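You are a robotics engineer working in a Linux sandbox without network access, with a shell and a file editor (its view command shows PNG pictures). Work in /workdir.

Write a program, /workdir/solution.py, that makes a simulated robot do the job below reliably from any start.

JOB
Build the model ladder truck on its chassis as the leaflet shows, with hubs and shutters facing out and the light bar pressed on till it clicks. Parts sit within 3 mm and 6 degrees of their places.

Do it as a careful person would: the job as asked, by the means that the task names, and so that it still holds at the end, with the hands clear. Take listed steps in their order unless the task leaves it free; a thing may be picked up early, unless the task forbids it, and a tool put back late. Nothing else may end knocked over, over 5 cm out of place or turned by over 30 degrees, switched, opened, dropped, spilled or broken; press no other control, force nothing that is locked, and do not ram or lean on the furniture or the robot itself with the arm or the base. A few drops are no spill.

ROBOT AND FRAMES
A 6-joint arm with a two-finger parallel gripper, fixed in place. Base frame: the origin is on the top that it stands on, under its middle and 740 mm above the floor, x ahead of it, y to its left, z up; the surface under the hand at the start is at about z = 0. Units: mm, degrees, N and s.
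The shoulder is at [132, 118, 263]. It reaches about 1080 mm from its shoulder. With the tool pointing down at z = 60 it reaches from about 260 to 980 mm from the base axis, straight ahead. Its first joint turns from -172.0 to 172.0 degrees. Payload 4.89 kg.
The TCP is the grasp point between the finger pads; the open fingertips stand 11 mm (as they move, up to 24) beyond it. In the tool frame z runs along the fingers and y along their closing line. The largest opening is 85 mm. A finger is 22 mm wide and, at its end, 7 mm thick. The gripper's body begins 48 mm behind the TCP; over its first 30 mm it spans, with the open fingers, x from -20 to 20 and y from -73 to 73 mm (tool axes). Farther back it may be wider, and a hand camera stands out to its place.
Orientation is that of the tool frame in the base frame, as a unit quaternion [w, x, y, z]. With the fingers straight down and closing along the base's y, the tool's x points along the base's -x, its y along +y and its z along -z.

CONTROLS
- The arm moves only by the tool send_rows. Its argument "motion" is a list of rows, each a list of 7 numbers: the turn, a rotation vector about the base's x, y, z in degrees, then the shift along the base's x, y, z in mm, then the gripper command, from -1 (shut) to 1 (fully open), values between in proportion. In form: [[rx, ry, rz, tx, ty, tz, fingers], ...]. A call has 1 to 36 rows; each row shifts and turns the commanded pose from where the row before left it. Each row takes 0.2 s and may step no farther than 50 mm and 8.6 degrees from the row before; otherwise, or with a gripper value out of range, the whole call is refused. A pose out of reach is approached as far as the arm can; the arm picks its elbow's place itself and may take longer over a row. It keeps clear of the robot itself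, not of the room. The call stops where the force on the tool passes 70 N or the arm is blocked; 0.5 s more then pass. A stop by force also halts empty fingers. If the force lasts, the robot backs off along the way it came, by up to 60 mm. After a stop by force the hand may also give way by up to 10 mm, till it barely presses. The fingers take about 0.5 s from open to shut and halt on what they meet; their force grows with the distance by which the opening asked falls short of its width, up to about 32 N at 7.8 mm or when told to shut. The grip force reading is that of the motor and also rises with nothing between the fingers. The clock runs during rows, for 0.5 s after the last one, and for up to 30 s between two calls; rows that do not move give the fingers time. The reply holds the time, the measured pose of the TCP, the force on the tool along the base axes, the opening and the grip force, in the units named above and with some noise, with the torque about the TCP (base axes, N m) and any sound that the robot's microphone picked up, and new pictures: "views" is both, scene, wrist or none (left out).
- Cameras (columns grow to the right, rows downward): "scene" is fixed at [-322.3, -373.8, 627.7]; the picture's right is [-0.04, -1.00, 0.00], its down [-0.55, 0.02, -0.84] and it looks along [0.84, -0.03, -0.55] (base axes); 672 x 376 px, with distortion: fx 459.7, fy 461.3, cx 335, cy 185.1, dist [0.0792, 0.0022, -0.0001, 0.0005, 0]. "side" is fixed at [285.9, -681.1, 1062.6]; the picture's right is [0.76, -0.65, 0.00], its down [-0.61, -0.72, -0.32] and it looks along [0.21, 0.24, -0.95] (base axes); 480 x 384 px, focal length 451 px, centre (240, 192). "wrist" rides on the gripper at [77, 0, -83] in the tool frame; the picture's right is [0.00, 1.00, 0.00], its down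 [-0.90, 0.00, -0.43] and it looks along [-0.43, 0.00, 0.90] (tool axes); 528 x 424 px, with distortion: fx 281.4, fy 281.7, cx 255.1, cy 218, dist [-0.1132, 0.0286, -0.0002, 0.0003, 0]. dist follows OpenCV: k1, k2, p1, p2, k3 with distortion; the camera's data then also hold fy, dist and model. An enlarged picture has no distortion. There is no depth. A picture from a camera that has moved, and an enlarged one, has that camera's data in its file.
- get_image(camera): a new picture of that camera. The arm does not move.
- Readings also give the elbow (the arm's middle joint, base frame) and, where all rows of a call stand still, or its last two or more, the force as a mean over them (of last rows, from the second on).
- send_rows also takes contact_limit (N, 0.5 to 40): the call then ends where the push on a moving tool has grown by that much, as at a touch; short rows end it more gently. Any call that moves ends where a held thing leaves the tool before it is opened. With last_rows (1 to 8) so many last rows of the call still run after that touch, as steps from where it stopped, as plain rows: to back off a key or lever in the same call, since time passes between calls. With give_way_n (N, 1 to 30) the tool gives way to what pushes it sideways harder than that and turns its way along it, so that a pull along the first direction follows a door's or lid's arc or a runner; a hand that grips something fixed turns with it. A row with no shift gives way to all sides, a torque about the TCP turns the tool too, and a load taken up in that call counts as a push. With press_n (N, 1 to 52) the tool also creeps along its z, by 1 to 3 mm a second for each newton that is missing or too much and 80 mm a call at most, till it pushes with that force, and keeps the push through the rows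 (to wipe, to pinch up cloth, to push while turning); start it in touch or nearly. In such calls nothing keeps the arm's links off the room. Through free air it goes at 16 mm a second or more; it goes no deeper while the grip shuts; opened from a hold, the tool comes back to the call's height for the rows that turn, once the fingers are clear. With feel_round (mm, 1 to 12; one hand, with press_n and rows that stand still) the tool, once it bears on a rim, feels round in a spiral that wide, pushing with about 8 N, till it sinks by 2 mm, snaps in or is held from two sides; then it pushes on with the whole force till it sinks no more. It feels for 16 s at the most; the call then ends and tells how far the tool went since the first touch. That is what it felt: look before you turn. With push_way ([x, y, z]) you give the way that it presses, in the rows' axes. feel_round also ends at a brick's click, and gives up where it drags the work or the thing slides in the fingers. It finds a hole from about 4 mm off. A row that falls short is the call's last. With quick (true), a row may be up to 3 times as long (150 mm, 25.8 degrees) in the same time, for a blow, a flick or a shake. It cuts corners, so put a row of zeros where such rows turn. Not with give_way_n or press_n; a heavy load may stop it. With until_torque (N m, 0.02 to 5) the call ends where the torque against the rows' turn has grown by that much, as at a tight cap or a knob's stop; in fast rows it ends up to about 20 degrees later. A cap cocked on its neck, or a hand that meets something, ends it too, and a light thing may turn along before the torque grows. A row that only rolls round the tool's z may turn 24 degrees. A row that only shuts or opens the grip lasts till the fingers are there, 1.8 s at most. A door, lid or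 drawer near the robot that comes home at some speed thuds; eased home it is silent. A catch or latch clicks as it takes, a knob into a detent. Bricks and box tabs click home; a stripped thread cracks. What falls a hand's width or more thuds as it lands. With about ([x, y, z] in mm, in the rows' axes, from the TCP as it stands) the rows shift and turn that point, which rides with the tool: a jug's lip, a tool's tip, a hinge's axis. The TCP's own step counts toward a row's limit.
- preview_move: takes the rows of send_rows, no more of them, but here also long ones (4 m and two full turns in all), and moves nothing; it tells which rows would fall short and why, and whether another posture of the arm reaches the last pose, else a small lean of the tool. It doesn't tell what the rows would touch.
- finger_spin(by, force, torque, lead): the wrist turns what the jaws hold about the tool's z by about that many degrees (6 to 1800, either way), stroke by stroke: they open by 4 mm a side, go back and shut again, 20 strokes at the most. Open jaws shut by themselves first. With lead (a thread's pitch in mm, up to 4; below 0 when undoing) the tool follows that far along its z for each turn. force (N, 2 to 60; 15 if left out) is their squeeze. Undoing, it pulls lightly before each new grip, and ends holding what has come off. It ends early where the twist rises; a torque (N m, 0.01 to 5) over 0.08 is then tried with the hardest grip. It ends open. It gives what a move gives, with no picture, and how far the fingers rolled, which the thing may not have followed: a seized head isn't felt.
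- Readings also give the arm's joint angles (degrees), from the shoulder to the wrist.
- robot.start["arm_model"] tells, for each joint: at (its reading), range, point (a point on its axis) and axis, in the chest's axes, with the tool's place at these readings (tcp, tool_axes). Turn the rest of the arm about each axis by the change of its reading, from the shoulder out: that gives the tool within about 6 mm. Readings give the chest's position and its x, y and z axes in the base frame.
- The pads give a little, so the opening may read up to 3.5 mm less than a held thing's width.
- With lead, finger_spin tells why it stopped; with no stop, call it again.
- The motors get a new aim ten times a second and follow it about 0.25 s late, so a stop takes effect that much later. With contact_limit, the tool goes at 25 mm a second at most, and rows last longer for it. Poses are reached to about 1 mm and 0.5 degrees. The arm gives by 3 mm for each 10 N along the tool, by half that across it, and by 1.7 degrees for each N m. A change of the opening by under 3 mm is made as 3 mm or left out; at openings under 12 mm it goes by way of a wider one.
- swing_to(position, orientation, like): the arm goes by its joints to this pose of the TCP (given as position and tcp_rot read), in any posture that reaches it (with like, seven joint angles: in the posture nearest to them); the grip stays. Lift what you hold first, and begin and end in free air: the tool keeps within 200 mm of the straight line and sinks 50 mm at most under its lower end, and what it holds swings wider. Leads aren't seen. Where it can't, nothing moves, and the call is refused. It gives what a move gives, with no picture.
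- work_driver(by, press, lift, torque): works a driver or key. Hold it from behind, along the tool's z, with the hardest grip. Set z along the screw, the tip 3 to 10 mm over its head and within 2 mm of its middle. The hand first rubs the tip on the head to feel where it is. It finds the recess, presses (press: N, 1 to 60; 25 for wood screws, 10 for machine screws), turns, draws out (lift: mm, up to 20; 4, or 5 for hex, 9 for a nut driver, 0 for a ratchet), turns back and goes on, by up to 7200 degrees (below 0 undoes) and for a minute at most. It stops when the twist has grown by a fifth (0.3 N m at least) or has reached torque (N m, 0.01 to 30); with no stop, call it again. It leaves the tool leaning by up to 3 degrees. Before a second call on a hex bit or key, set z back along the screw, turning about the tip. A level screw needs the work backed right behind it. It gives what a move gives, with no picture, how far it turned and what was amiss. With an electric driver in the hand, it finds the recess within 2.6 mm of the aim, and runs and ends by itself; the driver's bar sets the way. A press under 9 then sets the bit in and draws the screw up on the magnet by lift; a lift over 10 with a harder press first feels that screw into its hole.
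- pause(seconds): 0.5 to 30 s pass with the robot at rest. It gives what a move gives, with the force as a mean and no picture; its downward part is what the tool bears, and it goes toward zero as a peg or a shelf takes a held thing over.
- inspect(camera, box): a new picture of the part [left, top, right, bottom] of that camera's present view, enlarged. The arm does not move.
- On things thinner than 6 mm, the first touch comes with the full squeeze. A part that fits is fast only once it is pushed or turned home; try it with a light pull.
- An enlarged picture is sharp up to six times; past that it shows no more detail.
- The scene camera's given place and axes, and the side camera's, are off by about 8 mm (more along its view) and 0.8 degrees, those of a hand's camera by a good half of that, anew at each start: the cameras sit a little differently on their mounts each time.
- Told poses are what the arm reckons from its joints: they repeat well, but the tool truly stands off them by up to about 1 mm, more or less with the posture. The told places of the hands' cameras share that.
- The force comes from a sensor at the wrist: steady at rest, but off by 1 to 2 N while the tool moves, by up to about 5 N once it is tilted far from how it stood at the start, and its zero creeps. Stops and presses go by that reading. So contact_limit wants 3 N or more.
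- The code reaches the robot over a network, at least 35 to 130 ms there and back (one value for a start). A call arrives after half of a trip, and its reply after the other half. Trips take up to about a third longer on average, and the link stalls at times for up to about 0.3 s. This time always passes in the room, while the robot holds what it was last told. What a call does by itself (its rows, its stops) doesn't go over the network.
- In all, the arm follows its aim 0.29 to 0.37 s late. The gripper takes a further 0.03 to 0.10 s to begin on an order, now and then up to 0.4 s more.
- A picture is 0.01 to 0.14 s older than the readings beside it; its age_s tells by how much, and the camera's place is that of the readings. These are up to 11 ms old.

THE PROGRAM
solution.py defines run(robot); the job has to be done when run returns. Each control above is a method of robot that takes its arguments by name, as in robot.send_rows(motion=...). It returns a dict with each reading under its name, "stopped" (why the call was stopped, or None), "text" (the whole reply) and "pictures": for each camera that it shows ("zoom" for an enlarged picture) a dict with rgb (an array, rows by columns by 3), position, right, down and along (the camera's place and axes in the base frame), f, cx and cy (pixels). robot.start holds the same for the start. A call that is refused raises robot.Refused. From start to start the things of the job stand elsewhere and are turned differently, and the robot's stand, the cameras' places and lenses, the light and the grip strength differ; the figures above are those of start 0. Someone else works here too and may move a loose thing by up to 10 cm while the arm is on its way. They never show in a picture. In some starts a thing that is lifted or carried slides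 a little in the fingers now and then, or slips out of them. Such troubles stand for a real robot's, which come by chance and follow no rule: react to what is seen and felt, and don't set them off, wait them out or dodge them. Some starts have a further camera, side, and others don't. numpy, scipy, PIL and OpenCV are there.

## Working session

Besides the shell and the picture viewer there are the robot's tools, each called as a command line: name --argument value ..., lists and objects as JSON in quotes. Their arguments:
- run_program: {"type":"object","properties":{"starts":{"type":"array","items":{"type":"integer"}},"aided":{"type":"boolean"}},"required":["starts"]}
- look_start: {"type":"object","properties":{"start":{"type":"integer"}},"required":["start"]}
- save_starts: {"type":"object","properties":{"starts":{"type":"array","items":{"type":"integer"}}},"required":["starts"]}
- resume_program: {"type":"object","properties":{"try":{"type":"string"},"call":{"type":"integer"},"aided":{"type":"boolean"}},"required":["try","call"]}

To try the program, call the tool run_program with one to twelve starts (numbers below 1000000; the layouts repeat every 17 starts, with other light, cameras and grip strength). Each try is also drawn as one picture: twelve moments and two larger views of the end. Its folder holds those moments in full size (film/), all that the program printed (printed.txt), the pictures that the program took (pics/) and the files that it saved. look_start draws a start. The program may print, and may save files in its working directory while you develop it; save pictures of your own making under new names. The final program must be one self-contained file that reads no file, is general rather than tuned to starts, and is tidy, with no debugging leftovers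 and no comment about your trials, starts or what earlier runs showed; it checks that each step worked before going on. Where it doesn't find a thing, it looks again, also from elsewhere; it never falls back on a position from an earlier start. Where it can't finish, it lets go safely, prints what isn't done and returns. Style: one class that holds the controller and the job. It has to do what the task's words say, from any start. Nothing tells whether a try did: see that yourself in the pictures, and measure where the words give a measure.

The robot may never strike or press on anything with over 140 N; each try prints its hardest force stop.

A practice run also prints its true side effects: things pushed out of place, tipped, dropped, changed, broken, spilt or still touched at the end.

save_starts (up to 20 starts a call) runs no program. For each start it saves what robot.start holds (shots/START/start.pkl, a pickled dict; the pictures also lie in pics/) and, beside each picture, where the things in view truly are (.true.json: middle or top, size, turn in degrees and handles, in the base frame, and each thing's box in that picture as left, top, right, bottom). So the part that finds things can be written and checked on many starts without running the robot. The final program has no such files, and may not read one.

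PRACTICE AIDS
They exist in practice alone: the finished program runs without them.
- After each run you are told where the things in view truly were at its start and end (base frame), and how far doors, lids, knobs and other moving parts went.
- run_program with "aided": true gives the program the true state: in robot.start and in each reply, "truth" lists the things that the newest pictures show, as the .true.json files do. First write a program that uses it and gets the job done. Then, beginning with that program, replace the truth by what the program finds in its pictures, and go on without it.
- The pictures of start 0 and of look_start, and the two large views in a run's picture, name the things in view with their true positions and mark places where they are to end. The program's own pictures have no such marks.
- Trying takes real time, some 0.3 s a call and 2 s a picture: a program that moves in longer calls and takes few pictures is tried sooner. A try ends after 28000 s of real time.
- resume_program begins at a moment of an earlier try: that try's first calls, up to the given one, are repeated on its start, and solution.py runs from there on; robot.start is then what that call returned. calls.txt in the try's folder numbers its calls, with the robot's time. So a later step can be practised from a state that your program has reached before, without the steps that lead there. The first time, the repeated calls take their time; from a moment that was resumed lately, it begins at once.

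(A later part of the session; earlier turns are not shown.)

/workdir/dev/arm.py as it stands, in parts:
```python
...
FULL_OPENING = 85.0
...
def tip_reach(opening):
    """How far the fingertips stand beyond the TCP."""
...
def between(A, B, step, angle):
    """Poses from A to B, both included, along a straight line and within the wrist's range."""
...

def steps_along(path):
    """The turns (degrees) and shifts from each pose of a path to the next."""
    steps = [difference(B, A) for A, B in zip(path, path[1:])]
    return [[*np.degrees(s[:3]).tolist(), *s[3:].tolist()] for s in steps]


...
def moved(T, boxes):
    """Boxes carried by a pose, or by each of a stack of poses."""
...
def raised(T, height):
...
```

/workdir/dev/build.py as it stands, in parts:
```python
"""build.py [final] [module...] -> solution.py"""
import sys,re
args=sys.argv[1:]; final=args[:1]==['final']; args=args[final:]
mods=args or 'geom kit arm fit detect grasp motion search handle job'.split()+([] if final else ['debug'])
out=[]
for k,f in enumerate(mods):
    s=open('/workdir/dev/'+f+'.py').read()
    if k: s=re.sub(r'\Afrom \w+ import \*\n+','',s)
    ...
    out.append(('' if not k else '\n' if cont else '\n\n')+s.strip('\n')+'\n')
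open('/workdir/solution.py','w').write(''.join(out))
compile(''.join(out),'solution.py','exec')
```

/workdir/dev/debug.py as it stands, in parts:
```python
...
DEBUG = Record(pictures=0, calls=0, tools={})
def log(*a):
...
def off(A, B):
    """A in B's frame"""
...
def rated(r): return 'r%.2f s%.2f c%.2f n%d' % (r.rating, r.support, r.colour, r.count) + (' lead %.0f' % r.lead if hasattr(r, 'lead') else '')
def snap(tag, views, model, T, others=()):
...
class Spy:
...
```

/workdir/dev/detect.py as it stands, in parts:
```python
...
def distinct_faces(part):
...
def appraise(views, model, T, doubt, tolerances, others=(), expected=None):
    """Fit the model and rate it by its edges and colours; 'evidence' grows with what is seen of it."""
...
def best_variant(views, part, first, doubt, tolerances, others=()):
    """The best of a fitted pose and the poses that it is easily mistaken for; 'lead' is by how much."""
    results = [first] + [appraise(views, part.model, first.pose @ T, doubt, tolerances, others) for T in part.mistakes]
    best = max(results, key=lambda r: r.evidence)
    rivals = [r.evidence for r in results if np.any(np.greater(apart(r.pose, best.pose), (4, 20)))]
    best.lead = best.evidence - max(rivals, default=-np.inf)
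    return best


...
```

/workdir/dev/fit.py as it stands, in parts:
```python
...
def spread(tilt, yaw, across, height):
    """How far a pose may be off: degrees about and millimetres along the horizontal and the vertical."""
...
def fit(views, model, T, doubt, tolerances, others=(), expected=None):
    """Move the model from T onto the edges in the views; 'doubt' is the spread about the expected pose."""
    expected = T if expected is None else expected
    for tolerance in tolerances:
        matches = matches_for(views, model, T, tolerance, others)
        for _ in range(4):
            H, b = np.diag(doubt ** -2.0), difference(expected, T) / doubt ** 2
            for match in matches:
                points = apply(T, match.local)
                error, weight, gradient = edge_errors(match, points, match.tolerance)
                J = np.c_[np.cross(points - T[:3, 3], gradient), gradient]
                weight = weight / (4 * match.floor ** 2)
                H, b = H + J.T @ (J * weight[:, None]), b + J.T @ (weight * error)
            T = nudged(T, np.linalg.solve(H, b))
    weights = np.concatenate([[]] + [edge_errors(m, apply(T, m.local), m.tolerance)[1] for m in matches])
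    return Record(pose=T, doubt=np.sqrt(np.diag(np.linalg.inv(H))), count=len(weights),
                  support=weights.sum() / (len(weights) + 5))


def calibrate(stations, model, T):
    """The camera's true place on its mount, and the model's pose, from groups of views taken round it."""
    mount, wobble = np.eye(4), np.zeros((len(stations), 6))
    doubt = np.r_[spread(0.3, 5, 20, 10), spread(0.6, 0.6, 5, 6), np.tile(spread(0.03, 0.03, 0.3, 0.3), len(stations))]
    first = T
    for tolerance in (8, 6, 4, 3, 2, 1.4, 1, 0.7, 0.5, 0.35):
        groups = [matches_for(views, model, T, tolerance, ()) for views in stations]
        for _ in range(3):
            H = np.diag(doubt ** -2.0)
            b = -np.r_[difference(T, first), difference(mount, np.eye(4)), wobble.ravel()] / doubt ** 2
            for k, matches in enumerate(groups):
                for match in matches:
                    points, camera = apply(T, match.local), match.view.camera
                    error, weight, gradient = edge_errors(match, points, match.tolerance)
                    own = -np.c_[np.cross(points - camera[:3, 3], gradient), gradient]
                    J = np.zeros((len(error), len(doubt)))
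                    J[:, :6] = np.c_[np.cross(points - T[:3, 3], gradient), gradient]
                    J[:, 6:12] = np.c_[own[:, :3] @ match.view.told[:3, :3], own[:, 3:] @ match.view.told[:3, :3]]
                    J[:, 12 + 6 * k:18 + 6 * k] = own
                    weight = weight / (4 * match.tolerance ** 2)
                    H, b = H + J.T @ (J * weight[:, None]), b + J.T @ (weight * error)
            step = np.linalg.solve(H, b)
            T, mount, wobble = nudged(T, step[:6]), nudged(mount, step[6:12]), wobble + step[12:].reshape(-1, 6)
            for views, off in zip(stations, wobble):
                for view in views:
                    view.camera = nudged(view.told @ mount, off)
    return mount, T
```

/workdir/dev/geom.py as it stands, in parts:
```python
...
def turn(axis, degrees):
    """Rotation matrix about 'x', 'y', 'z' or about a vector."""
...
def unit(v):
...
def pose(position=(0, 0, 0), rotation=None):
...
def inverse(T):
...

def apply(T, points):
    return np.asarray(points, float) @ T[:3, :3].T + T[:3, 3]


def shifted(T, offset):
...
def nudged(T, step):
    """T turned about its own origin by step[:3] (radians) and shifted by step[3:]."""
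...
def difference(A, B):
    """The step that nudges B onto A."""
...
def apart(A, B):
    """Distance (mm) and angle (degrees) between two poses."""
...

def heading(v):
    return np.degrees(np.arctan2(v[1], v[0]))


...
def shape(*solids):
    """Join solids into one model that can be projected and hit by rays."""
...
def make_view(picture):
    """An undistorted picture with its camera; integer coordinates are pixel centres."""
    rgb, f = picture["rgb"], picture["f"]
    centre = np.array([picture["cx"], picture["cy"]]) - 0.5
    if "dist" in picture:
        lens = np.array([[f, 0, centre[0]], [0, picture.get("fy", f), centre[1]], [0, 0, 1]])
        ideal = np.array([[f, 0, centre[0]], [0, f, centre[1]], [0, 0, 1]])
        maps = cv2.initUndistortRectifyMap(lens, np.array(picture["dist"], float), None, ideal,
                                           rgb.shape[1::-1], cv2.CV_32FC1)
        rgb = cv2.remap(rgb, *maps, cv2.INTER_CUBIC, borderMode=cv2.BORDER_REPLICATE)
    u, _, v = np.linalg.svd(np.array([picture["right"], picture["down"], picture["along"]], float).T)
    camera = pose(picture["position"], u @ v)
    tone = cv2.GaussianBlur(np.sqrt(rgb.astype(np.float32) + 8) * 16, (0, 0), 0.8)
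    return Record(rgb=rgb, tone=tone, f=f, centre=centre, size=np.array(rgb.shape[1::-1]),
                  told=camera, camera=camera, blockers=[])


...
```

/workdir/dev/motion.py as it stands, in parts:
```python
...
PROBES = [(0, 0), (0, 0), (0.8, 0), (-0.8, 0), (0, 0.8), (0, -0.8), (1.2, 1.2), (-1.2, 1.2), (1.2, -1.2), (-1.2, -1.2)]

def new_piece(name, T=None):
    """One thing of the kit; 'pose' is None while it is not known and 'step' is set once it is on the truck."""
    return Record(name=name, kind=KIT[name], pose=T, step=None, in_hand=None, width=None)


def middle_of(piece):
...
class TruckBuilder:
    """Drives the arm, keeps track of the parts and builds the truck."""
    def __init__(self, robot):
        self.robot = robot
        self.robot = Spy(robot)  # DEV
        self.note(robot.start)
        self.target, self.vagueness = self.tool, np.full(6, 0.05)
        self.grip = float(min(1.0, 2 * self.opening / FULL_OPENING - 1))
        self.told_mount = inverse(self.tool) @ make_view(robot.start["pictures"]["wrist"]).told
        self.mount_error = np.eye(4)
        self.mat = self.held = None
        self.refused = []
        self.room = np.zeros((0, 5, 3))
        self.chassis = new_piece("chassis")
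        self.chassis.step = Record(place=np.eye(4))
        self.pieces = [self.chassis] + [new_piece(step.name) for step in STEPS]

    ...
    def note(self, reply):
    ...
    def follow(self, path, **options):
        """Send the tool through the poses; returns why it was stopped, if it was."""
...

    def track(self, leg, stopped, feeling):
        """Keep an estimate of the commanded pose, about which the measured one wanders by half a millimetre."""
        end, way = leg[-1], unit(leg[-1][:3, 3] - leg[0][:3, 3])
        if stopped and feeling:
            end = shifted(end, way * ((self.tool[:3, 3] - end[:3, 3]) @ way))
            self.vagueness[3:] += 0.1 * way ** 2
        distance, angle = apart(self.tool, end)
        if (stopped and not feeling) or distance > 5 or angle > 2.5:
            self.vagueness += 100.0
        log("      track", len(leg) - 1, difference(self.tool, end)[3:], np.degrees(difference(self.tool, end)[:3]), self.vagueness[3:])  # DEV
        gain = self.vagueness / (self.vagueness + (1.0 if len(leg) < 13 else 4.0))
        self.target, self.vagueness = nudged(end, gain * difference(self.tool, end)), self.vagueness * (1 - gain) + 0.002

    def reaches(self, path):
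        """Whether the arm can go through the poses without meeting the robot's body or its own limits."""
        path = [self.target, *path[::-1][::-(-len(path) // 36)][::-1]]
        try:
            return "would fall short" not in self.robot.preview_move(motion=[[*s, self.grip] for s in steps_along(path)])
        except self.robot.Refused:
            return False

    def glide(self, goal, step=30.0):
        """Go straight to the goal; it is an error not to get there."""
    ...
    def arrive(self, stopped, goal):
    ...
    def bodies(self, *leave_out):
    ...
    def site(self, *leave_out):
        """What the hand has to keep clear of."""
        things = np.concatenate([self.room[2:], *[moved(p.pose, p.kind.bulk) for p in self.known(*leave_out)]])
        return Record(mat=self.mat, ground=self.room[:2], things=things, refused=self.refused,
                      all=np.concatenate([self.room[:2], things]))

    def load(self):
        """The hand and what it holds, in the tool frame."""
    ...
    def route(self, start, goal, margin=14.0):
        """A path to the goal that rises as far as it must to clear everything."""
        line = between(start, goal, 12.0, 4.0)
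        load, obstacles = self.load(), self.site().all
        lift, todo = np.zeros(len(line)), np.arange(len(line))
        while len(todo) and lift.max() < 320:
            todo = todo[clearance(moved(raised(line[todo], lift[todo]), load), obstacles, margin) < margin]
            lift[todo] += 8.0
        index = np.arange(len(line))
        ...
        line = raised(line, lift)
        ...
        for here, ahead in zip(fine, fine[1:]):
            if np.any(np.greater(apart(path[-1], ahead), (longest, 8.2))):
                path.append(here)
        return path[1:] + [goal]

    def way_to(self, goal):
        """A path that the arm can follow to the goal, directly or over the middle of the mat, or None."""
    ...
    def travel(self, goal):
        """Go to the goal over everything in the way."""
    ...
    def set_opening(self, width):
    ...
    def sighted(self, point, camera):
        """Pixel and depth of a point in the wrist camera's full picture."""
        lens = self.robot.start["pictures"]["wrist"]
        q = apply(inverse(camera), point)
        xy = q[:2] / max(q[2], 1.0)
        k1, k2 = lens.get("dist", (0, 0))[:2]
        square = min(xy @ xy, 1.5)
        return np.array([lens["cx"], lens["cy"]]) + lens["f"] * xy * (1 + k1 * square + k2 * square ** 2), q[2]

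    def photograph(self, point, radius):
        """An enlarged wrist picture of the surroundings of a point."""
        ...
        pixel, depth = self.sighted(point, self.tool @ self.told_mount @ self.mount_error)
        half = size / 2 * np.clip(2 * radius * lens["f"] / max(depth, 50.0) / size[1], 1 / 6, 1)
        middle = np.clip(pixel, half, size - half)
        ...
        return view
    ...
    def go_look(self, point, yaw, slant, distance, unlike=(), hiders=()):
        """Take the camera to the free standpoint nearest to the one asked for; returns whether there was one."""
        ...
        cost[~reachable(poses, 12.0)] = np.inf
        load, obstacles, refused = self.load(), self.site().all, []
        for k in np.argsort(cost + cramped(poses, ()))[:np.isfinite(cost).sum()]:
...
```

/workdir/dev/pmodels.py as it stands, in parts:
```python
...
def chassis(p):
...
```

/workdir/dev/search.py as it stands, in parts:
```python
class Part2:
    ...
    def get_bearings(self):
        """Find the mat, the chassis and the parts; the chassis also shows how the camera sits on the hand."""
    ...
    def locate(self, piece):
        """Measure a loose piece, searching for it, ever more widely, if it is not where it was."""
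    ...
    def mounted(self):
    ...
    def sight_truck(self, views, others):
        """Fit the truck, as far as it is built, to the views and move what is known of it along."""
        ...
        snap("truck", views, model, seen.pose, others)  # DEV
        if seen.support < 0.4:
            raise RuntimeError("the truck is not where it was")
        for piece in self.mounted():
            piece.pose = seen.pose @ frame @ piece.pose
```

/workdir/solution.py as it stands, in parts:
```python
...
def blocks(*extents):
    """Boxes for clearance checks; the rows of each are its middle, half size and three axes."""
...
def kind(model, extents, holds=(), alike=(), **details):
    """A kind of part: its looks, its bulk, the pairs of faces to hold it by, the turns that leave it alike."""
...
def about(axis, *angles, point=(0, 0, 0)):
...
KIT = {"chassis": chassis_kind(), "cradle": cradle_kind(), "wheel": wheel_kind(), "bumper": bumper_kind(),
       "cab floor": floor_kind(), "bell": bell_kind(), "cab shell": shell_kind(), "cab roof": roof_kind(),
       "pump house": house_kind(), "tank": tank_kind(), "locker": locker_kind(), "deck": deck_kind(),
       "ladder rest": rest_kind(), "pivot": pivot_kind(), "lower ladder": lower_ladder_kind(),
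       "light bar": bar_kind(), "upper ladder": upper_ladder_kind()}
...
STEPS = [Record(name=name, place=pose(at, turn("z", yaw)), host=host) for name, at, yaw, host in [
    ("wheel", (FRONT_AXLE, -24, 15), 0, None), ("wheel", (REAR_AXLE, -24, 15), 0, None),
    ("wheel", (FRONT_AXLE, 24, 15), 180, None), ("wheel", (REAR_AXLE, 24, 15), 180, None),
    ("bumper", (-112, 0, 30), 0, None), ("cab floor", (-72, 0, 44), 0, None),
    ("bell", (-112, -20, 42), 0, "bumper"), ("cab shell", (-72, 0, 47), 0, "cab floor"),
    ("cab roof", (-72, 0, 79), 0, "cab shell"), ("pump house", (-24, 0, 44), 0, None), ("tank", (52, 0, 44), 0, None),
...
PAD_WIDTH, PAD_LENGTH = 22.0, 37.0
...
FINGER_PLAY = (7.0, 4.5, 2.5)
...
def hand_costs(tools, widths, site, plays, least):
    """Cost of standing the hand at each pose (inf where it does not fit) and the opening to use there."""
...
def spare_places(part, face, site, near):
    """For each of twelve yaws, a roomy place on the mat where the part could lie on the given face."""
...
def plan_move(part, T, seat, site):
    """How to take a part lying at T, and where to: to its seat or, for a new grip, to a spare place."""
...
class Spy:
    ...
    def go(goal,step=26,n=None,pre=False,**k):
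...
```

View /workdir/start0/pics/000_scene.png

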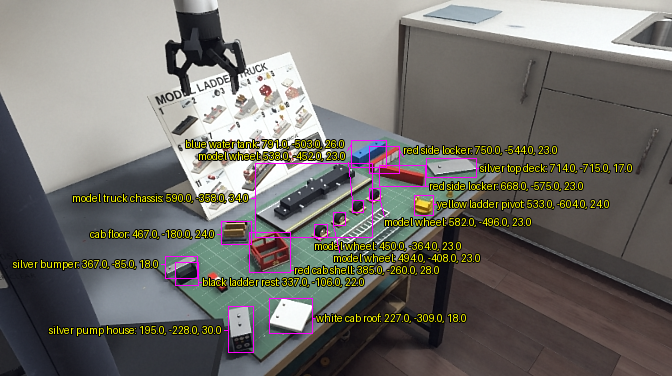

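```bash
cd /workdir; python - <<'EOF'
import re
def sub(f, a, b, n=1):
    s=open('dev/'+f).read(); assert s.count(a)>=1, (f,a); open('dev/'+f,'w').write(s.replace(a,b) if n==0 else s.replace(a,b,n))
sub('geom.py','''def apply(T, points):''','''def squared(T):
    """T with the rounding errors taken out of its rotation."""
    u, _, v = np.linalg.svd(T[:3, :3])
    return pose(T[:3, 3], u @ v)


def apply(T, points):''')
sub('geom.py','''    u, _, v = np.linalg.svd(np.array([picture["right"], picture["down"], picture["along"]], float).T)
    camera = pose(picture["position"], u @ v)
''','''    camera = squared(pose(picture["position"], np.array([picture["right"], picture["down"], picture["along"]]).T))
''')
sub('fit.py','return Record(pose=T, doubt','return Record(pose=squared(T), doubt')
sub('fit.py','    return mount, T','    return mount, squared(T)')
sub('motion.py','''        self.target, self.vagueness = self.tool, np.full(6, 0.05)
''','''        self.target = self.tool
''')
s=open('dev/motion.py').read()
a=s.index('    def track('); b=s.index('    def reaches(')
s=s[:a]+'''    def track(self, leg, stopped, feeling):
        """Keep the commanded pose in step with the measured one, which wanders about it by a millimetre."""
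        end, way = leg[-1], unit(leg[-1][:3, 3] - leg[0][:3, 3])
        if stopped and feeling:
            end = shifted(end, way * ((self.tool[:3, 3] - end[:3, 3]) @ way))
        afresh = (stopped and not feeling) or exceeds(leg[0], end, 25, 5) or exceeds(self.tool, end, 3, 2)
        self.target = squared(nudged(end, (1.0 if afresh else 0.6) * difference(self.tool, end)))

'''+s[b:]
open('dev/motion.py','w').write(s)
sub('geom.py','''def heading(v):''','''def exceeds(A, B, distance, angle):
    return bool(np.any(np.greater(apart(A, B), (distance, angle))))


def heading(v):''')
sub('motion.py','np.any(np.greater(apart(path[-1], ahead), (longest, 8.2)))','exceeds(path[-1], ahead, longest, 8.2)')
sub('detect.py','np.any(np.greater(apart(r.pose, best.pose), (4, 20)))','exceeds(r.pose, best.pose, 4, 20)')
sub('motion.py','''        load, obstacles = self.load(), self.site().all
        lift,''','''        load, obstacles = self.load(), self.obstacles(STRAY_HEIGHT + 4 - margin)
        lift,''')
sub('motion.py','''        return Record(mat=self.mat, ground=self.room[:2], things=things, refused=self.refused,
                      all=np.concatenate([self.room[:2], things]))
''','''        return Record(mat=self.mat, ground=self.room[:2], things=things, refused=self.refused)

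    def obstacles(self, height):
        """All known things, and a layer over the table in which a part may lie unknown."""
        return np.concatenate([moved(self.mat, blocks((2000, 2000, (-200, height)))), self.site().things])
''')
sub('motion.py','load, obstacles, refused = self.load(), self.site().all, []','load, obstacles, refused = self.load(), self.obstacles(STRAY_HEIGHT - 20), []')
sub('motion.py','''def new_piece(''','''# No loose part stands taller than this above the mat.
STRAY_HEIGHT = 44.0


def new_piece(''')
sub('search.py','''        if seen.support < 0.4:
            raise RuntimeError("the truck is not where it was")
        for piece in self.mounted():
            piece.pose = seen.pose @ frame @ piece.pose''','''        if seen.count < 60:
            return
        if seen.support < 0.4:
            raise RuntimeError("the truck is not where it was")
        for piece in self.mounted():
            piece.pose = squared(seen.pose @ frame @ piece.pose)''')
sub('arm.py','''def steps_along(path):''','''def helix(start, way, length, radius):
    """Poses that advance along a direction while circling about it, and end on its line."""
    count = int(np.ceil(length / 0.3))
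    aside = radius * unit(np.cross(way, [0.3, 0.5, 0.8]))
    return [shifted(start, way * length * k / count + turn(way, 60 * k) @ aside * (k < count))
            for k in range(1, count + 1)]


def steps_along(path):''')
EOF
cat > dev/handle.py <<'EOF'
class Part3:
    # ------------------------------------------------------------ handling

    def feel(self, goal, limit, step=1.0):
        """Go straight to the goal until something pushes back; returns how far short of it the tool stands."""
        way = unit(goal[:3, 3] - self.target[:3, 3])
        self.follow(between(self.target, goal, step, 1.0)[1:], contact_limit=limit)
        return (goal[:3, 3] - self.tool[:3, 3]) @ way

    def push(self, way, distance, limit):
        self.feel(shifted(self.target, way * distance), limit)

    def short_of(self, goal, way):
        return (goal[:3, 3] - self.tool[:3, 3]) @ way

    def approach(self, goal, way):
        """Feel along the way to the goal in stages, each of which corrects what the one before has left."""
        for left in (6.0, 2.5, 0.0):
            stage = shifted(goal, -left * way)
            if (not left or self.short_of(stage, way) > 1.5) and self.feel(stage, 6.0, 4.0 if left > 3 else 1.5) > 2.2:
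                raise RuntimeError(f"the hand met something {self.short_of(goal, way):.0f} mm before its goal")

    def rise(self, height):
        """Lift the hand, gently at first."""
        path = [raised(self.target, h) for h in [2, 5, 9, *np.arange(15, height, 14), height]]
        self.arrive(self.follow(path), path[-1])

    def holds(self, width):
        return -4.5 < self.opening - width < 2

    def pick(self, piece, move):
        """Take a measured piece, after a last look that it still lies there."""
        model, others = piece.kind.model, self.bodies(piece)
        tips = move.tool[2, 3] + move.tool[2, 2] * tip_reach(move.width) - PAD_WIDTH / 2 * abs(move.tool[2, 0])
        height = max(apply(piece.pose, model.corners)[:, 2].max() + 12, self.mat[2, 3] + STRAY_HEIGHT + 5) - tips
        self.grip = 2 * move.opening / FULL_OPENING - 1
        self.travel(raised(move.tool, height))
        view = self.photograph(middle_of(piece), model.radius + 15)
        seen = appraise([view], model, piece.pose, spread(0.2, 1, 1, 0.25), (1.2, 0.8, 0.5, 0.35), others)
        log("pick", piece.name, rated(seen), off(seen.pose, piece.pose))  # DEV
        snap("pick " + piece.name, [view], model, seen.pose, others)  # DEV
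        if seen.count > 25 and seen.rating < 0.35:
            raise RuntimeError(f"the {piece.name} is not where it was")
        goal = seen.pose @ inverse(piece.pose) @ move.tool
        piece.pose = seen.pose
        self.glide(raised(goal, height))
        self.approach(goal, DOWNWARD)
        self.set_opening(0.0)
        log("  shut", self.opening, "of", move.width, "at", off(self.tool, goal), self.force)  # DEV
        if not self.holds(move.width):
            self.set_opening(move.opening)
            raise RuntimeError(f"the fingers did not get the {piece.name}")
        missed = difference(inverse(self.tool) @ goal, np.eye(4)) * [0, 1, 0, 1, 0, 1]
        self.held, piece.width, piece.in_hand = piece, move.width, nudged(np.eye(4), missed) @ inverse(move.grip)

    def sight_hold(self, radius=0.0):
        """Measure how the held piece sits between the fingers; returns the view."""
        piece = self.held
        model = piece.kind.model
        view = self.photograph(apply(self.tool @ piece.in_hand, model.middle), max(radius, model.radius + 15))
        if not self.holds(piece.width):
            raise RuntimeError(f"the {piece.name} has left the fingers")
        frame = inverse(view.tool)
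        own = Record(**{**vars(view), "camera": frame @ view.camera})
        own.blockers = [(fingers, np.eye(4)) for fingers, _ in view.blockers]
        others = [(body, frame @ T) for body, T in self.bodies()]
        firm, loose = np.r_[np.radians([0.4, 0.7, 0.4]), 0.4, 0.4, 0.3], np.r_[np.radians([1, 10, 1]), 5, 0.5, 5]
        seen = appraise([own], model, piece.in_hand, firm, (0.8, 0.5, 0.3, 0.25), others)
        d = difference(seen.pose, piece.in_hand)  # DEV
        log("  hold", rated(seen), d[3:], np.degrees(d[:3]), self.opening)  # DEV
        if seen.support < 0.7 or exceeds(seen.pose, piece.in_hand, 1.0, 2.0):
            tips = np.array([0, 0, tip_reach(piece.width) - 4])
            starts = [shifted(T, (x, 0, z)) @ piece.in_hand for T in about("y", -12, 0, 12, point=tips)
                      for x, z in [(0, 0), (0, 4), (4, 0), (-4, 0)]]
            slid = max((appraise([own], model, T, loose, (2.5, 1.5, 0.8, 0.5, 0.3, 0.25), others) for T in starts),
                       key=lambda r: r.evidence)
            d = difference(slid.pose, piece.in_hand)  # DEV
            log("  slid?", rated(slid), d[3:], np.degrees(d[:3]), slid.evidence - seen.evidence)  # DEV
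            if slid.support > seen.support + 0.08 or exceeds(seen.pose, piece.in_hand, 1.5, 3.0):
                seen = slid
        snap("hold " + piece.name, [own], model, seen.pose, others)  # DEV
        if seen.count > 25 and seen.support < 0.3:
            raise RuntimeError(f"the {piece.name} sits oddly in the fingers")
        piece.in_hand = seen.pose
        view.blockers.append((model, view.tool @ seen.pose))
        return view

    def let_go(self, opening):
        piece = self.held
        piece.pose, self.held = self.tool @ piece.in_hand, None
        self.set_opening(opening)
        self.rise(50.0)

    def put_down(self, wish=None):
        """Lay the held piece on the mat: at the place wished for or, failing that, at another free one."""
        piece, site = self.held, self.site()
        places = [P for face in distinct_faces(piece.kind) for P in spare_places(piece.kind, face, site, self.tool[:3, 3])]
        places = np.array(places if wish is None else [wish] + places)
        tools = places @ inverse(piece.in_hand)
        cost, opening = hand_costs(raised(tools, 1.0), np.full(len(tools), piece.width), site, FINGER_PLAY, 1.2)
        cost += 8 * (places[:, 2, 2] < 0.9)
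        cost[0] -= 20 * (wish is not None)
        usable = (k for k in np.argsort(cost) if np.isfinite(cost[k]) and self.reaches([raised(tools[k], 50.0), tools[k]]))
        k = next(usable, None)
        if k is None:
            raise RuntimeError(f"there is no place to lay the {piece.name} down")
        self.travel(raised(tools[k], STRAY_HEIGHT + 6))
        self.sight_hold()
        goal = places[k] @ inverse(piece.in_hand)
        self.glide(raised(goal, STRAY_HEIGHT + 6))
        self.approach(raised(goal, 4.0), DOWNWARD)
        self.push(DOWNWARD, 9.0, 3.5)
        log("put down", piece.name, k, self.short_of(goal, DOWNWARD), self.force)  # DEV
        self.let_go(opening[k])
EOF
cat > dev/mount.py <<'EOF'
class Part4:
    # ------------------------------------------------------------ mounting

    def seat_of(self, step):
        """Where a step's part belongs, going by the part that bears it."""
        host = next((p for p in self.mounted() if p.name == step.host), self.chassis)
        return host.pose @ inverse(host.step.place) @ step.place

    def way_of(self, step):
        """The direction in which a step's part goes on."""
        return self.seat_of(step)[:3, :3] @ KIT[step.name].way

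    def tool_for(self, step):
        """The tool pose that seats the held piece, in that of its alike turns which suits the hand best."""
        piece = self.held
        holds = [piece.in_hand @ A for A in piece.kind.alike]
        tools = np.array([self.seat_of(step) @ inverse(T) for T in holds])
        widths = np.full(len(tools), piece.width)
        cost, _ = hand_costs(raised(tools, piece.kind.let_go + 1.5), widths, self.site(), [3.5], -0.3)
        if not np.isfinite(cost.min()):
            raise RuntimeError(f"the {piece.name} cannot be seated as it is held")
        piece.in_hand = holds[cost.argmin()]
        return tools[cost.argmin()]

    def aim(self, step, views):
        """Look at the held piece and the truck from here; returns the tool pose that seats the piece."""
        views.append(self.sight_hold(60.0))
        self.sight_truck(views, [])
        for host in (p for p in self.mounted() if p.name == step.host):
            seen = fit(views, host.kind.model, host.pose, spread(0.05, 0.4, 0.4, 0.1), (0.6, 0.4, 0.3), self.bodies(host))
            log("  host s%.2f n%d" % (seen.support, seen.count), off(seen.pose, host.pose))  # DEV
            host.pose = seen.pose
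        return self.seat_of(step) @ inverse(self.held.in_hand)

    def draw_off(self, step):
        """Take the held piece back to where it is clear of its seat, if it is on it."""
        part, way = self.held.kind, self.way_of(step)
        offset = apply(self.tool @ self.held.in_hand, part.model.middle) - apply(self.seat_of(step), part.model.middle)
        if np.linalg.norm(offset) < part.entry + 5:
            self.glide(shifted(self.target, -way * (part.entry + 6 + offset @ way)), 2.0)

    def lower_on(self, step, views):
        """Lower the held piece on to its pegs; returns whether it went on."""
        part, way = self.held.kind, self.way_of(step)
        for probe in PROBES:
            goal = shifted(self.aim(step, views), self.seat_of(step)[:3, :2] @ probe)
            gate = shifted(goal, -way * (part.entry + 1.5))
            self.approach(gate, way)
            log("  at gate", off(self.tool, gate), self.force)  # DEV
            self.feel(shifted(goal, 3 * way), 4.0)
            log("  touch, short", self.short_of(goal, way), self.force, off(self.tool, goal))  # DEV
            self.push(way, self.short_of(goal, way) + 6, 8.0)
            log("  pushed, short", self.short_of(goal, way), self.force, off(self.tool, goal))  # DEV
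            if self.short_of(goal, way) < max(1.8, part.let_go + 0.6):
                return True
            self.draw_off(step)
            views = []
        return False

    def slide_on(self, step, views):
        """Work the held wheel on to its axle, going by pictures, as the truck slides away under a slight push."""
        part, way = self.held.kind, self.way_of(step)
        across = np.cross(way, DOWNWARD)
        for aside, up in PROBES:
            goal = shifted(self.aim(step, views), aside * across)
            self.push(DOWNWARD, self.short_of(goal, DOWNWARD) + 5, 3.0)
            log("  base at", self.short_of(goal, DOWNWARD), self.force)  # DEV
            goal = raised(goal, np.clip(self.short_of(goal, DOWNWARD) + 0.6, -2, 2) + 0.5 * up)
            self.glide(shifted(goal, -way * (part.entry + 6)), 2.0)
            gate = shifted(goal, -way * (part.entry + 1.2))
            self.approach(gate, way)
            log("  at gate", off(self.tool, gate), self.force)  # DEV
            self.follow(helix(gate, way, 6.0, 0.7), contact_limit=7.0)
            for _ in range(3):
                short = self.short_of(self.aim(step, []), way)
                log("  short", short, self.force, off(self.tool, goal))  # DEV
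                if short < 0.8:
                    return True
                if short > part.entry - 1.8:
                    break
                self.follow(helix(self.target, way, short + 0.5, 0.4), contact_limit=7.0)
            self.draw_off(step)
            self.glide(raised(self.target, 3.0))
            views = []
        return False

    def insert(self, step):
        """Carry the held piece to its seat, put it on and let go."""
        piece, views, way = self.held, [], self.way_of(step)
        sideways = way @ DOWNWARD < 0.5
        back = -way * (piece.kind.entry + 6) - DOWNWARD * 3 * sideways
        self.travel(raised(shifted(self.tool_for(step), back), 40.0))
        goal = shifted(self.aim(step, views), back)
        self.glide(raised(goal, 40.0))
        self.approach(goal, DOWNWARD)
        if not (self.slide_on if sideways else self.lower_on)(step, views):
            raise RuntimeError(f"the {piece.name} does not go on")
        self.let_go(piece.width + 7)

    def check(self, piece, step):
        """Measure a piece that has been put on; returns whether it sits in its place."""
        model, seat = piece.kind.model, self.seat_of(step)
        point, radius = apply(seat, model.middle), max(60.0, model.radius + 15)
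        views = [self.photograph(point, radius)]
        inward = heading(self.chassis.pose[:3, 1] * (1 if step.place[1, 3] <= 0 else -1))
        self.go_look(point, inward, 50, max(185.0, 2.6 * model.radius), views)
        views.append(self.photograph(point, radius))
        self.sight_truck(views, [(model, seat)])
        seat, others = self.seat_of(step), self.bodies(piece)
        seen = appraise(views, model, seat, spread(2, 2, 2, 2), (2.5, 1.5, 0.8, 0.5, 0.3), others)
        log("check", piece.name, rated(seen), off(seen.pose, seat))  # DEV
        snap("check " + piece.name, views, model, seen.pose, others)  # DEV
        piece.pose = seen.pose
        if seen.rating < 0.4 or exceeds(seen.pose, seat, 2.2, 4.0):
            return False
        piece.pose = fit(views, model, seen.pose, spread(0.03, 1, 0.5, 0.1), (0.5, 0.3), others, seat).pose
        return True
EOF
cat > dev/job.py <<'EOF'
class Part5:
    # ------------------------------------------------------------ the steps

    def plan(self, piece, step):
        """A way to take the piece that the arm can really follow."""
        for _ in range(12):
            move = plan_move(piece.kind, piece.pose, self.seat_of(step), self.site(piece))
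            if move is None:
                break
            log("plan w%.0f+%.0f" % (move.width, move.opening - move.width), "tip", move.grip[:3, 3] + move.grip[:3, 2] * tip_reach(move.width), "dir", move.grip[:3, 2], "lean %.0f" % np.degrees(np.arccos(-move.tool[2, 2].clip(-1, 1))), "cost", move.cost, "spare" * (move.spare is not None))  # DEV
            if self.way_to(move.tool) is not None:
                return move
            self.refused.append(move.tool)
        raise RuntimeError(f"there is no way to take the {piece.name}")

    def recover(self, step):
        """After a mishap, get the hand free and empty."""
        for _ in range(4):
            try:
                if self.held and not self.holds(self.held.width):
                    self.held.pose = self.held = None
                if self.held:
                    self.draw_off(step)
                self.rise(50.0)
                if self.held:
                    self.put_down()
                return
            except RuntimeError as trouble:
                log("  more trouble", trouble)  # DEV
                print(f"While recovering: {trouble}.")
        raise RuntimeError("the hand could not be freed")

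    def next_piece(self, step):
        """The loose piece for a step that lies nearest to its seat."""
        seat = self.seat_of(step)
        return min((p for p in self.loose() if p.name == step.name),
                   key=lambda p: np.inf if p.pose is None else apart(p.pose, seat)[0])

    def mount(self, step):
        for _ in range(8):
            try:
                piece = self.next_piece(step)
                self.locate(piece)
                move = self.plan(piece, step)
                self.pick(piece, move)
                self.draw_off(step)
                self.rise(35.0)
                self.sight_hold()
                if move.spare is not None:
                    self.put_down(move.spare)
                    continue
                self.insert(step)
                if self.check(piece, step):
                    piece.step = step
                    return
            except RuntimeError as trouble:
                log("TROUBLE", trouble)  # DEV
                print(f"At the {step.name}: {trouble}.")
                self.recover(step)
        raise RuntimeError(f"the {step.name} could not be mounted")

    def build(self):
        if self.mat is None:  # DEV
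            self.get_bearings()
        for step in STEPS:
            if any(p.step is step for p in self.pieces): continue  # DEV
            checkpoint(self, step)  # DEV
            self.mount(step)


def run(robot):
    return dev_run(robot)  # DEV
    TruckBuilder(robot).build()
EOF
sed -i 's/^DOWN = np.diag.*/&\nDOWNWARD = np.array([0.0, 0.0, -1.0])/' dev/arm.py
sed -i 's/search handle job/search handle mount job/' dev/build.py
cat >> dev/debug.py <<'EOF'
def checkpoint(b, step):
    st = dict(target=b.target, tool=b.tool, grip=b.grip, told_mount=b.told_mount, mount_error=b.mount_error, mat=b.mat, refused=b.refused, room=b.room,
              pieces=[(p.name, p.pose, -1 if p is b.chassis else None if not p.step else [s is p.step for s in STEPS].index(True)) for p in b.pieces], lens=b.lens)
    os.makedirs('ck', exist_ok=True); pickle.dump(st, open('ck/%d.pkl' % DEBUG.calls, 'wb')); log('=====', step.name)
def dev_run(robot):
    import traceback
    if RESUME:
        st = pickle.loads(RESUME[1]); DEBUG.calls = RESUME[0]
        b = TruckBuilder.__new__(TruckBuilder); b.robot = Spy(robot); b.note(robot.start if 'tcp_rot' in robot.start else b.robot.r.pause(seconds=0.5))
        ps = st.pop('pieces'); vars(b).update(st); b.held = None; b.pieces = [new_piece(n, T) for n, T, _ in ps]; b.chassis = b.pieces[0]
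        for p, (_, _, k) in zip(b.pieces, ps): p.step = None if k is None else Record(place=np.eye(4)) if k < 0 else STEPS[k]
    else: b = TruckBuilder(robot)
    t = time.time()
    try: b.build()
    except Exception: log('CRASH', traceback.format_exc()[-900:])
    log('END real %.0f s' % (time.time() - t))
RESUME = None
EOF
python - <<'EOF'
def sub(f, a, b, n=1):
    s=open('/workdir/dev/'+f).read(); assert s.count(a)>=1, (f,a); open('/workdir/dev/'+f,'w').write(s.replace(a,b) if n==0 else s.replace(a,b,n))
sub('motion.py','''        self.told_mount = inverse(self.tool) @ make_view(robot.start["pictures"]["wrist"]).told
''','''        wrist = robot.start["pictures"]["wrist"]
        self.lens = Record(f=wrist["f"], centre=np.array([wrist["cx"], wrist["cy"]]), dist=wrist.get("dist", (0, 0)),
                           size=np.array(wrist["rgb"].shape[1::-1]))
        self.told_mount = inverse(self.tool) @ make_view(wrist).told
''')
sub('motion.py','''        lens = self.robot.start["pictures"]["wrist"]
        q =''','''        q =''')
sub('motion.py','k1, k2 = lens.get("dist", (0, 0))[:2]','k1, k2 = self.lens.dist[:2]')
sub('motion.py','np.array([lens["cx"], lens["cy"]]) + lens["f"] * xy','self.lens.centre + self.lens.f * xy')
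sub('motion.py','''        lens = self.robot.start["pictures"]["wrist"]
        size = np.array(lens["rgb"].shape[1::-1])
''','''        size = self.lens.size
''')
sub('motion.py','2 * radius * lens["f"]','2 * radius * self.lens.f')
sub('build.py',"open('/workdir/solution.py','w')","""import os,glob
if os.environ.get('CK'):
    r,c=os.environ['CK'].split(':'); out.append('RESUME = (%s, %r)\\n'%(c,open(glob.glob('/workdir/runs/%s*/ck/%s.pkl'%(r,c))[0],'rb').read()))
open('/workdir/solution.py','w')""")
EOF
python dev/build.py && python -c "import solution"
```

```text
(no output)
```

run_program --starts '[0]' --aided true

```text
start 0: the program ran to its end; ended at 726 s after 575 calls; force stops 0; side effects: none; picture: runs/019_start0/film.png
truly, at the start (base frame, mm): model truck chassis middle [590.0, -358.0, 34.0], turned -45.0 degrees; model wheel middle [450.0, -364.0, 23.0], turned -45.0 degrees; model wheel middle [494.0, -408.0, 23.0], turned -45.0 degrees; model wheel middle [538.0, -452.0, 23.0], turned -45.0 degrees; model wheel middle [582.0, -496.0, 23.0], turned -45.0 degrees; silver bumper middle [367.0, -85.0, 18.0], turned -142.0 degrees; cab floor middle [467.0, -180.0, 24.0], turned 180.0 degrees; red cab shell middle [385.0, -260.0, 28.0], turned -62.0 degrees; white cab roof middle [227.0, -309.0, 18.0], turned -110.0 degrees; silver pump house middle [195.0, -228.0, 30.0], turned 103.0 degrees; blue water tank middle [791.0, -503.0, 26.0], turned -45.0 degrees; red side locker middle [750.0, -544.0, 23.0], turned -45.0 degrees; red side locker middle [668.0, -575.0, 23.0], turned 62.0 degrees; silver top deck middle [714.0, -715.0, 17.0], turned 100.0 degrees; yellow ladder pivot middle [533.0, -604.0, 24.0], turned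 -31.0 degrees; black ladder rest middle [337.0, -106.0, 22.0], turned 40.0 degrees
truly, at the end (base frame, mm): model truck chassis middle [590.0, -358.0, 34.0], turned -45.0 degrees; model wheel middle [522.0, -324.0, 37.0], turned -45.0 degrees; model wheel middle [556.0, -290.0, 37.0], turned 135.0 degrees; model wheel middle [644.0, -377.0, 37.0], turned 135.0 degrees; model wheel middle [610.0, -411.0, 37.0], turned 135.0 degrees; silver bumper middle [511.0, -278.0, 48.0], turned -45.0 degrees; cab floor middle [539.0, -306.0, 68.0], turned -45.0 degrees; red cab shell middle [385.0, -260.0, 28.0], turned -62.0 degrees; white cab roof middle [227.0, -309.0, 18.0], turned -110.0 degrees; silver pump house middle [195.0, -228.0, 30.0], turned 103.0 degrees; blue water tank middle [791.0, -503.0, 26.0], turned -45.0 degrees; red side locker middle [750.0, -544.0, 23.0], turned -45.0 degrees; red side locker middle [668.0, -575.0, 23.0], turned 62.0 degrees; silver top deck middle [714.0, -715.0, 17.0], turned 100.0 degrees; yellow ladder pivot middle [533.0, -604.0, 24.0], turned -31.0 degrees; black ladder rest middle [337.0, -106.0, 22.0], turned 40.0 degrees
At the wheel: the arm stopped 31 mm short: stopped in row 11: the held thing left the tool; the commanded pose is now the measured one.
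At the bell: the arm stopped 7 mm short: stopped in row 18: the held thing left the tool; the commanded pose is now the measured one.
At the bell: there is no way to take the bell.
At the bell: there is no way to take the bell.
At the bell: there is no way to take the bell.
At the bell: there is no way to take the bell.
At the bell: there is no way to take the bell.
At the bell: there is no way to take the bell.
At the bell: there is no way to take the bell.
```

```bash
cd /workdir; cut -c1-150 runs/019*/log.txt | head -130; tail -2 runs/019*/log.txt
```

```text
87 calibrated [-3.08 -2.16 -2.93  0.48 -0.37  0.08] [ 589.53 -357.75    9.21] -45.26 0.81
87 search deck True [0.78 0.42 0.41 0.33] [340.69 -83.94  -0.28]
87 search cab roof True [0.76 0.75 0.4  0.33] [-290.68 -141.34   -0.27]
87 search pump house True [0.74 0.74 0.42 0.33] [-370.53 -105.62    0.27]
87 search tank True [0.82 0.51 0.45 0.36] [245.95 120.16  -0.01]
87 search locker True [0.77 0.74 0.64 0.56] [245.66  63.22  -0.04]
87 search locker True [0.82 0.74 0.65 0.55] [209.15 -18.06   1.99]
87 search cab shell True [0.74 0.67 0.63 0.42] [-213.53    5.21    0.7 ]
87 search cab floor True [0.72 0.43 0.36 0.25] [-211.12  120.53   -0.57]
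87 search lower ladder True [0.69 0.69 0.66 0.59] [-19.35 -76.16   1.18]
87 search upper ladder True [0.67 0.67 0.67 0.63] [ -19.34 -131.      0.43]
87 search pivot True [0.78 0.7  0.6  0.39] [ 134.5  -132.94    1.15]
87 search wheel True [0.67 0.64 0.62 0.61] [ 31.83 -21.58   1.01]
87 search wheel True [0.64 0.62 0.61] [-92.23 -21.36   0.51]
87 search wheel True [0.62 0.61 0.1 ] [-30.5  -21.74   0.94]
87 search wheel True [0.61 0.16 0.1 ] [ 93.65 -21.74   1.14]
87 search bumper True [0.64 0.18] [-349.73  115.97   -0.2 ]
87 search light bar True [0.68 0.15] [-327.54   23.08    0.64]
87 search bell True [0.74 0.72] [ 225.86 -148.92    0.38]
87 search ladder rest True [0.71 0.5  0.24] [-356.23   80.15    0.64]
87 ===== wheel
93 examine wheel r0.70 s0.72 c0.97 n390 lead 84 [-0.15 -0.51 -0.72 -0.86 -1.33  0.76]
93 plan w28+14 tip [ 0. -6. 17.] dir [0. 0. 1.] lean 5 cost 3.5 
97 pick wheel r0.72 s0.74 c0.98 n218 [ 0.48  0.44  0.02 -0.02  0.01 -0.16]
102   shut 28.0 of 28.0 at [-0.2   0.   -0.39 -0.06 -0.03 -0.31] [-0.6  0.   1. ]
104   hold r0.63 s0.69 c0.90 n211 [-0.02 -0.03 -0.01] [ 0.   -0.14  0.06] 28.0
104   slid? r0.63 s0.69 c0.90 n213 [ 0.2  -0.06 -0.24] [ 0.01 -0.4   0.25] 0.63
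107   hold r0.53 s0.64 c0.83 n113 [-0.04  0.01 -0.02] [ 0.   -0.04  0.03] 28.0
107   slid? r0.54 s0.65 c0.83 n113 [ 0.28 -0.02 -0.62] [-0.01 -0.54  0.08] 0.99
107   truck s0.71 n552 [ 0.53 -0.34  0.01  0.01 -0.01  0.03]
112   hold r0.48 s0.58 c0.83 n113 [-0.01 -0.   -0.  ] [-0.   -0.05  0.02] 28.0
112   slid? r0.50 s0.60 c0.83 n117 [-0.29 -0.01  0.13] [-0.   -0.46  0.11] 2.04
112   truck s0.71 n1027 [ 0.11  0.04  0.23 -0.01 -0.01 -0.03]
113   base at -1.29 [ 0.4 -0.3  0.8]
116   at gate [-0.2  -0.24 -0.11 -0.18  0.09  0.28] [-0.1  0.7 -0.2]
118   hold r0.53 s0.60 c0.88 n113 [ 0.   -0.01 -0.  ] [-0.   -0.02  0.02] 28.0
118   slid? r0.53 s0.61 c0.88 n116 [ 0.45  0.02 -0.49] [0.02 0.06 0.13] 1.58
118   truck s0.77 n492 [ 0.03  0.36  0.    0.03 -0.01  0.04]
118   short 5.72 [ 0.2  0.1 -0.2] [ 5.42  0.42 -0.28  0.16 -0.14 -0.29]
120   hold r0.52 s0.59 c0.88 n113 [-0.01  0.03 -0.  ] [ 0.01 -0.02  0.02] 28.0
120   slid? r0.54 s0.61 c0.88 n112 [-0.14  0.03  0.31] [0.04 0.29 0.15] 2.01
120   truck s0.73 n528 [ 0.07 -0.05 -0.12  0.02 -0.01 -0.03]
120   short -0.1 [-0.6 -0.2  0.4] [-0.38  0.58 -0.2   0.16 -0.14 -0.29]
126   truck s0.74 n1672 [-0.31 -0.06 -0.28  0.1  -0.04 -0.08]
126 check wheel r0.68 s0.70 c0.97 n282 [ 0.04 -0.1  -0.54  0.13 -0.1   0.54]
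126 ===== wheel
132 examine wheel r0.69 s0.71 c0.97 n249 lead 33 [ 0.55  0.33 -0.51  0.23  0.4   0.04]
135 examine wheel r0.71 s0.75 c0.96 n444 lead 70 [ 0.55  0.24 -0.95  0.7   0.43  0.31]
135   flat [-0.84  0.13  0.1   0.55  3.43 -0.02]
135 plan w28+14 tip [ 0. -6. 11.] dir [-0. -0. -1.] lean 0 cost 3.55 
139 pick wheel r0.65 s0.66 c0.99 n144 [-0.47  0.2   0.04  0.   -0.01 -0.  ]
144   shut 27.5 of 28.0 at [-0.1  -0.18  0.05 -0.31 -0.14  0.02] [ 0.  -0.2  0.4]
146   hold r0.74 s0.76 c0.98 n128 [-0.15  0.   -0.09] [0.   0.19 0.02] 27.5
148    stopped: stopped in row 11: the held thing left the tool; the commanded pose is now the measured one
148 TROUBLE the arm stopped 31 mm short: stopped in row 11: the held thing left the tool; the commanded pose is now the measured one
155 examine wheel r0.72 s0.73 c0.98 n257 lead 34 [ 0.01  0.18 -0.84  0.62  0.11 -0.76]
158 examine wheel r0.73 s0.76 c0.96 n449 lead 72 [-0.09  0.24 -1.02  0.98  0.41 -0.66]
158 plan w28+14 tip [ 0. -6. 11.] dir [-0. -0. -1.] lean 5 cost 3.53 
162 pick wheel r0.64 s0.65 c0.99 n145 [-0.12 -0.35  0.05 -0.   -0.    0.06]
167   shut 28.0 of 28.0 at [-0.39  0.07 -0.49 -0.11 -0.27 -0.38] [-0.2 -0.7  2.4]
169   hold r0.72 s0.74 c0.97 n141 [ 0.14 -0.02  0.03] [-0.01 -0.07  0.02] 28.0
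172   hold r0.62 s0.64 c0.97 n80 [ 0.    0.02 -0.01] [0.   0.06 0.01] 28.0
172   slid? r0.62 s0.64 c0.97 n80 [-0.07  0.02  0.1 ] [0.02 0.08 0.03] 0.52
172   truck s0.81 n566 [-0.09  0.76  0.56 -0.06  0.01  0.12]
177   hold r0.57 s0.60 c0.95 n78 [ 0.01 -0.02  0.  ] [-0.    0.03 -0.  ] 28.0
177   slid? r0.59 s0.61 c0.95 n78 [-0.26 -0.    0.34] [-0.01 -0.01 -0.01] 1.34
177   truck s0.81 n1155 [-0.01  0.08  0.23 -0.07  0.04 -0.02]
178   base at -1.6 [ 0.5 -0.7  1.9]
181   at gate [-0.16 -0.17  0.28 -0.3   0.28  0.02] [-0.2 -0.1  0.5]
183   hold r0.49 s0.55 c0.89 n47 [-0.    0.01 -0.  ] [0.   0.01 0.  ] 28.0
183   slid? r0.33 s0.39 c0.86 n57 [-2.07  0.13 -5.38] [ 0.14 12.16  0.02] 2.38
183   truck s0.77 n676 [-0.04  0.16  0.06 -0.02  0.03 -0.05]
183   short 5.56 [-0.3  0.   0.5] [-5.42 -0.33 -0.38  0.13 -0.17  0.02]
185   hold r0.65 s0.68 c0.95 n19 [0.05 0.   0.02] [-0.   -0.05  0.  ] 28.0
185   slid? r0.66 s0.69 c0.95 n25 [-5.59  0.05  3.23] [ 0.04 -7.3   0.04] 2.0
185   truck s0.76 n605 [-0.01 -0.08 -0.09 -0.01  0.04 -0.02]
185   short -0.2 [-0.7 -1.1  0.7] [ 0.16 -0.28 -0.2   0.13 -0.17  0.02]
191   truck s0.74 n1747 [ 0.04 -0.44 -0.5   0.04  0.04  0.  ]
191 check wheel r0.60 s0.71 c0.83 n189 [-0.03  0.54 -0.42  0.7  -0.02 -0.14]
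191 ===== wheel
197 examine wheel r0.69 s0.72 c0.96 n386 lead 72 [-0.11 -0.09 -1.18 -0.84 -0.69  0.  ]
197   flat [ 0.92  0.06 -0.18  0.25 -3.76  0.01]
197 plan w28+14 tip [ 0. -6. 17.] dir [0. 0. 1.] lean 0 cost 3.59 
201 pick wheel r0.71 s0.73 c0.98 n218 [ 0.51  0.27  0.05  0.    0.   -0.03]
206   shut 28.0 of 28.0 at [-0.27  0.45 -0.   -0.04  0.11  0.15] [ 0.2 -0.2  1. ]
208   hold r0.62 s0.68 c0.91 n209 [-0.08 -0.07 -0.05] [ 0.02 -0.21  0.01] 28.0
208   slid? r0.62 s0.68 c0.91 n212 [ 0.12 -0.08 -0.24] [ 0.08 -0.6   0.05] 0.5
211   hold r0.58 s0.61 c0.94 n114 [-0.06  0.03 -0.02] [ 0.01 -0.07  0.  ] 28.0
211   slid? r0.57 s0.61 c0.94 n116 [-0.11 -0.02  0.01] [ 0.01 -0.14  0.04] -0.3
211   truck s0.73 n561 [-0.25 -0.74 -0.39  0.02 -0.03 -0.  ]
216   hold r0.57 s0.65 c0.89 n115 [0.01 0.01 0.  ] [ 0.   -0.07  0.01] 28.0
216   slid? r0.58 s0.65 c0.89 n114 [-0.07  0.    0.02] [-0.01 -0.26  0.04] 0.12
216   truck s0.72 n1045 [ 0.04  0.08  0.    0.01 -0.    0.01]
217   base at -0.9 [0.3 0.  0.3]
220   at gate [-0.01 -0.06  0.61  0.19 -0.04 -0.09] [ 0.3 -0.4  0.1]
222   hold r0.56 s0.64 c0.87 n115 [-0.02 -0.01 -0.01] [-0.   -0.06 -0.  ] 27.5
222   slid? r0.56 s0.64 c0.87 n117 [-0.2   0.04  0.29] [0.06 0.11 0.01] 0.56
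222   truck s0.71 n514 [0.2  0.35 0.39 0.02 0.03 0.02]
222   short 5.33 [-0.8  0.4 -0.3] [ 5.62  0.6  -0.25 -0.04  0.24 -0.09]
224   hold r0.53 s0.63 c0.85 n115 [-0.01  0.01 -0.  ] [ 0.   -0.05  0.01] 27.5
224   slid? r0.54 s0.63 c0.85 n112 [-0.12  0.02  0.24] [0.05 0.17 0.06] 0.18
224   truck s0.71 n547 [-0.17 -0.29  0.06  0.01  0.01  0.04]
224   short -0.45 [0.  0.5 0.6] [-0.54  0.28 -0.21 -0.04  0.24 -0.09]
230   truck s0.75 n2701 [ 0.01  0.01 -0.28 -0.08 -0.05 -0.01]
230 check wheel r0.67 s0.72 c0.93 n277 [ 0.17  0.16 -0.46  0.34  0.04 -0.08]
230 ===== wheel
293 search wheel True [0.3  0.27 0.26 0.19] [-92.34 -22.27   1.99]
293 search wheel False [0.74 0.74 0.38 0.35 0.34 0.33 0.32 0.25 0.25 0.25 0.2  0.17 0.15 0.14 0.12 0.11] [64.5   6.05  6.74]
299 examine wheel r0.77 s0.83 c0.93 n312 lead 2 [-0.23 -0.1   0.2   0.69  0.    0.32]
302 examine wheel r0.77 s0.80 c0.96 n456 lead 36 [-0.32 -0.13  0.23  0.46  0.22  0.12]
305 examine wheel r0.76 s0.79 c0.97 n593 lead 66 [-0.31 -0.08  0.15  0.64  0.22  0.  ]
305   flat [-0.   -0.34  0.    0.05  0.    0.  ]
305 plan w28+14 tip [ 0.    1.15 11.04] dir [-0.   -0.77 -0.64] lean 40 cost 16.94 spare
309 pick wheel r0.74 s0.75 c1.00 n154 [-0.09  0.09 -0.16 -0.02 -0.01 -0.02]
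314   shut 27.5 of 28.0 at [-0.33 -0.8   0.1  -0.1   0.27  0.02] [ 1.6 -0.5  0.6]
316   hold r0.55 s0.59 c0.94 n130 [ 0.01  0.01 -0.01] [ 0.01 -0.09 -0.  ] 27.5
316   slid? r0.59 s0.63 c0.94 n142 [ 3.   -0.08 -3.6 ] [-0.08  0.3  -0.01] 9.46
317    preview: 1: joint 6 at its end (1 is at the shoulder); short by 14.0 mm and 17.0 degrees; another posture of the arm reaches the last pose)
318    preview: 1: joint 6 at its end (1 is at the shoulder); short by 14.0 mm and 17.0 degrees; another posture of the arm reaches the last pose)
322   hold r0.47 s0.49 c0.96 n131 [ 1.01 -0.02  0.34] [-0.01 -1.05  0.  ] 27.5
322   slid? r0.74 s0.75 c0.99 n137 [ 3.96 -0.04 -1.51] [-0.11  1.92  0.03] 38.5
327 put down wheel 3 1.67 [-3.5  0.2  3.1]
337 examine wheel r0.67 s0.73 c0.91 n432 lead 69 [-0.37  0.28 -1.04  0.81 -0.45 -0.26]
337   flat [ 0.09  0.2   0.63  0.81 -0.37  0.  ]
337 plan w28+14 tip [ 0. -6. 22.] dir [0. 0. 1.] lean 0 cost 2.92 
341 pick wheel r0.64 s0.76 c0.84 n247 [0.26 0.28 0.04 0.02 0.   0.02]
346   shut 27.2 of 28.0 at [-0.27 -0.03 -0.38 -0.14 -0.15 -0.34] [-0.1 -0.5  0.3]
348   hold r0.67 s0.71 c0.95 n209 [ 0.29 -0.03  0.17] [ 0.   -0.13  0.03] 27.2
351   hold r0.57 s0.60 c0.96 n112 [-0.03 -0.04  0.02] [-0.01 -0.18  0.  ] 27.2
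351   slid? r0.59 s0.62 c0.96 n114 [-0.92  0.    0.97] [-0.   -0.23  0.09] 1.64

575 END real 804 s
```

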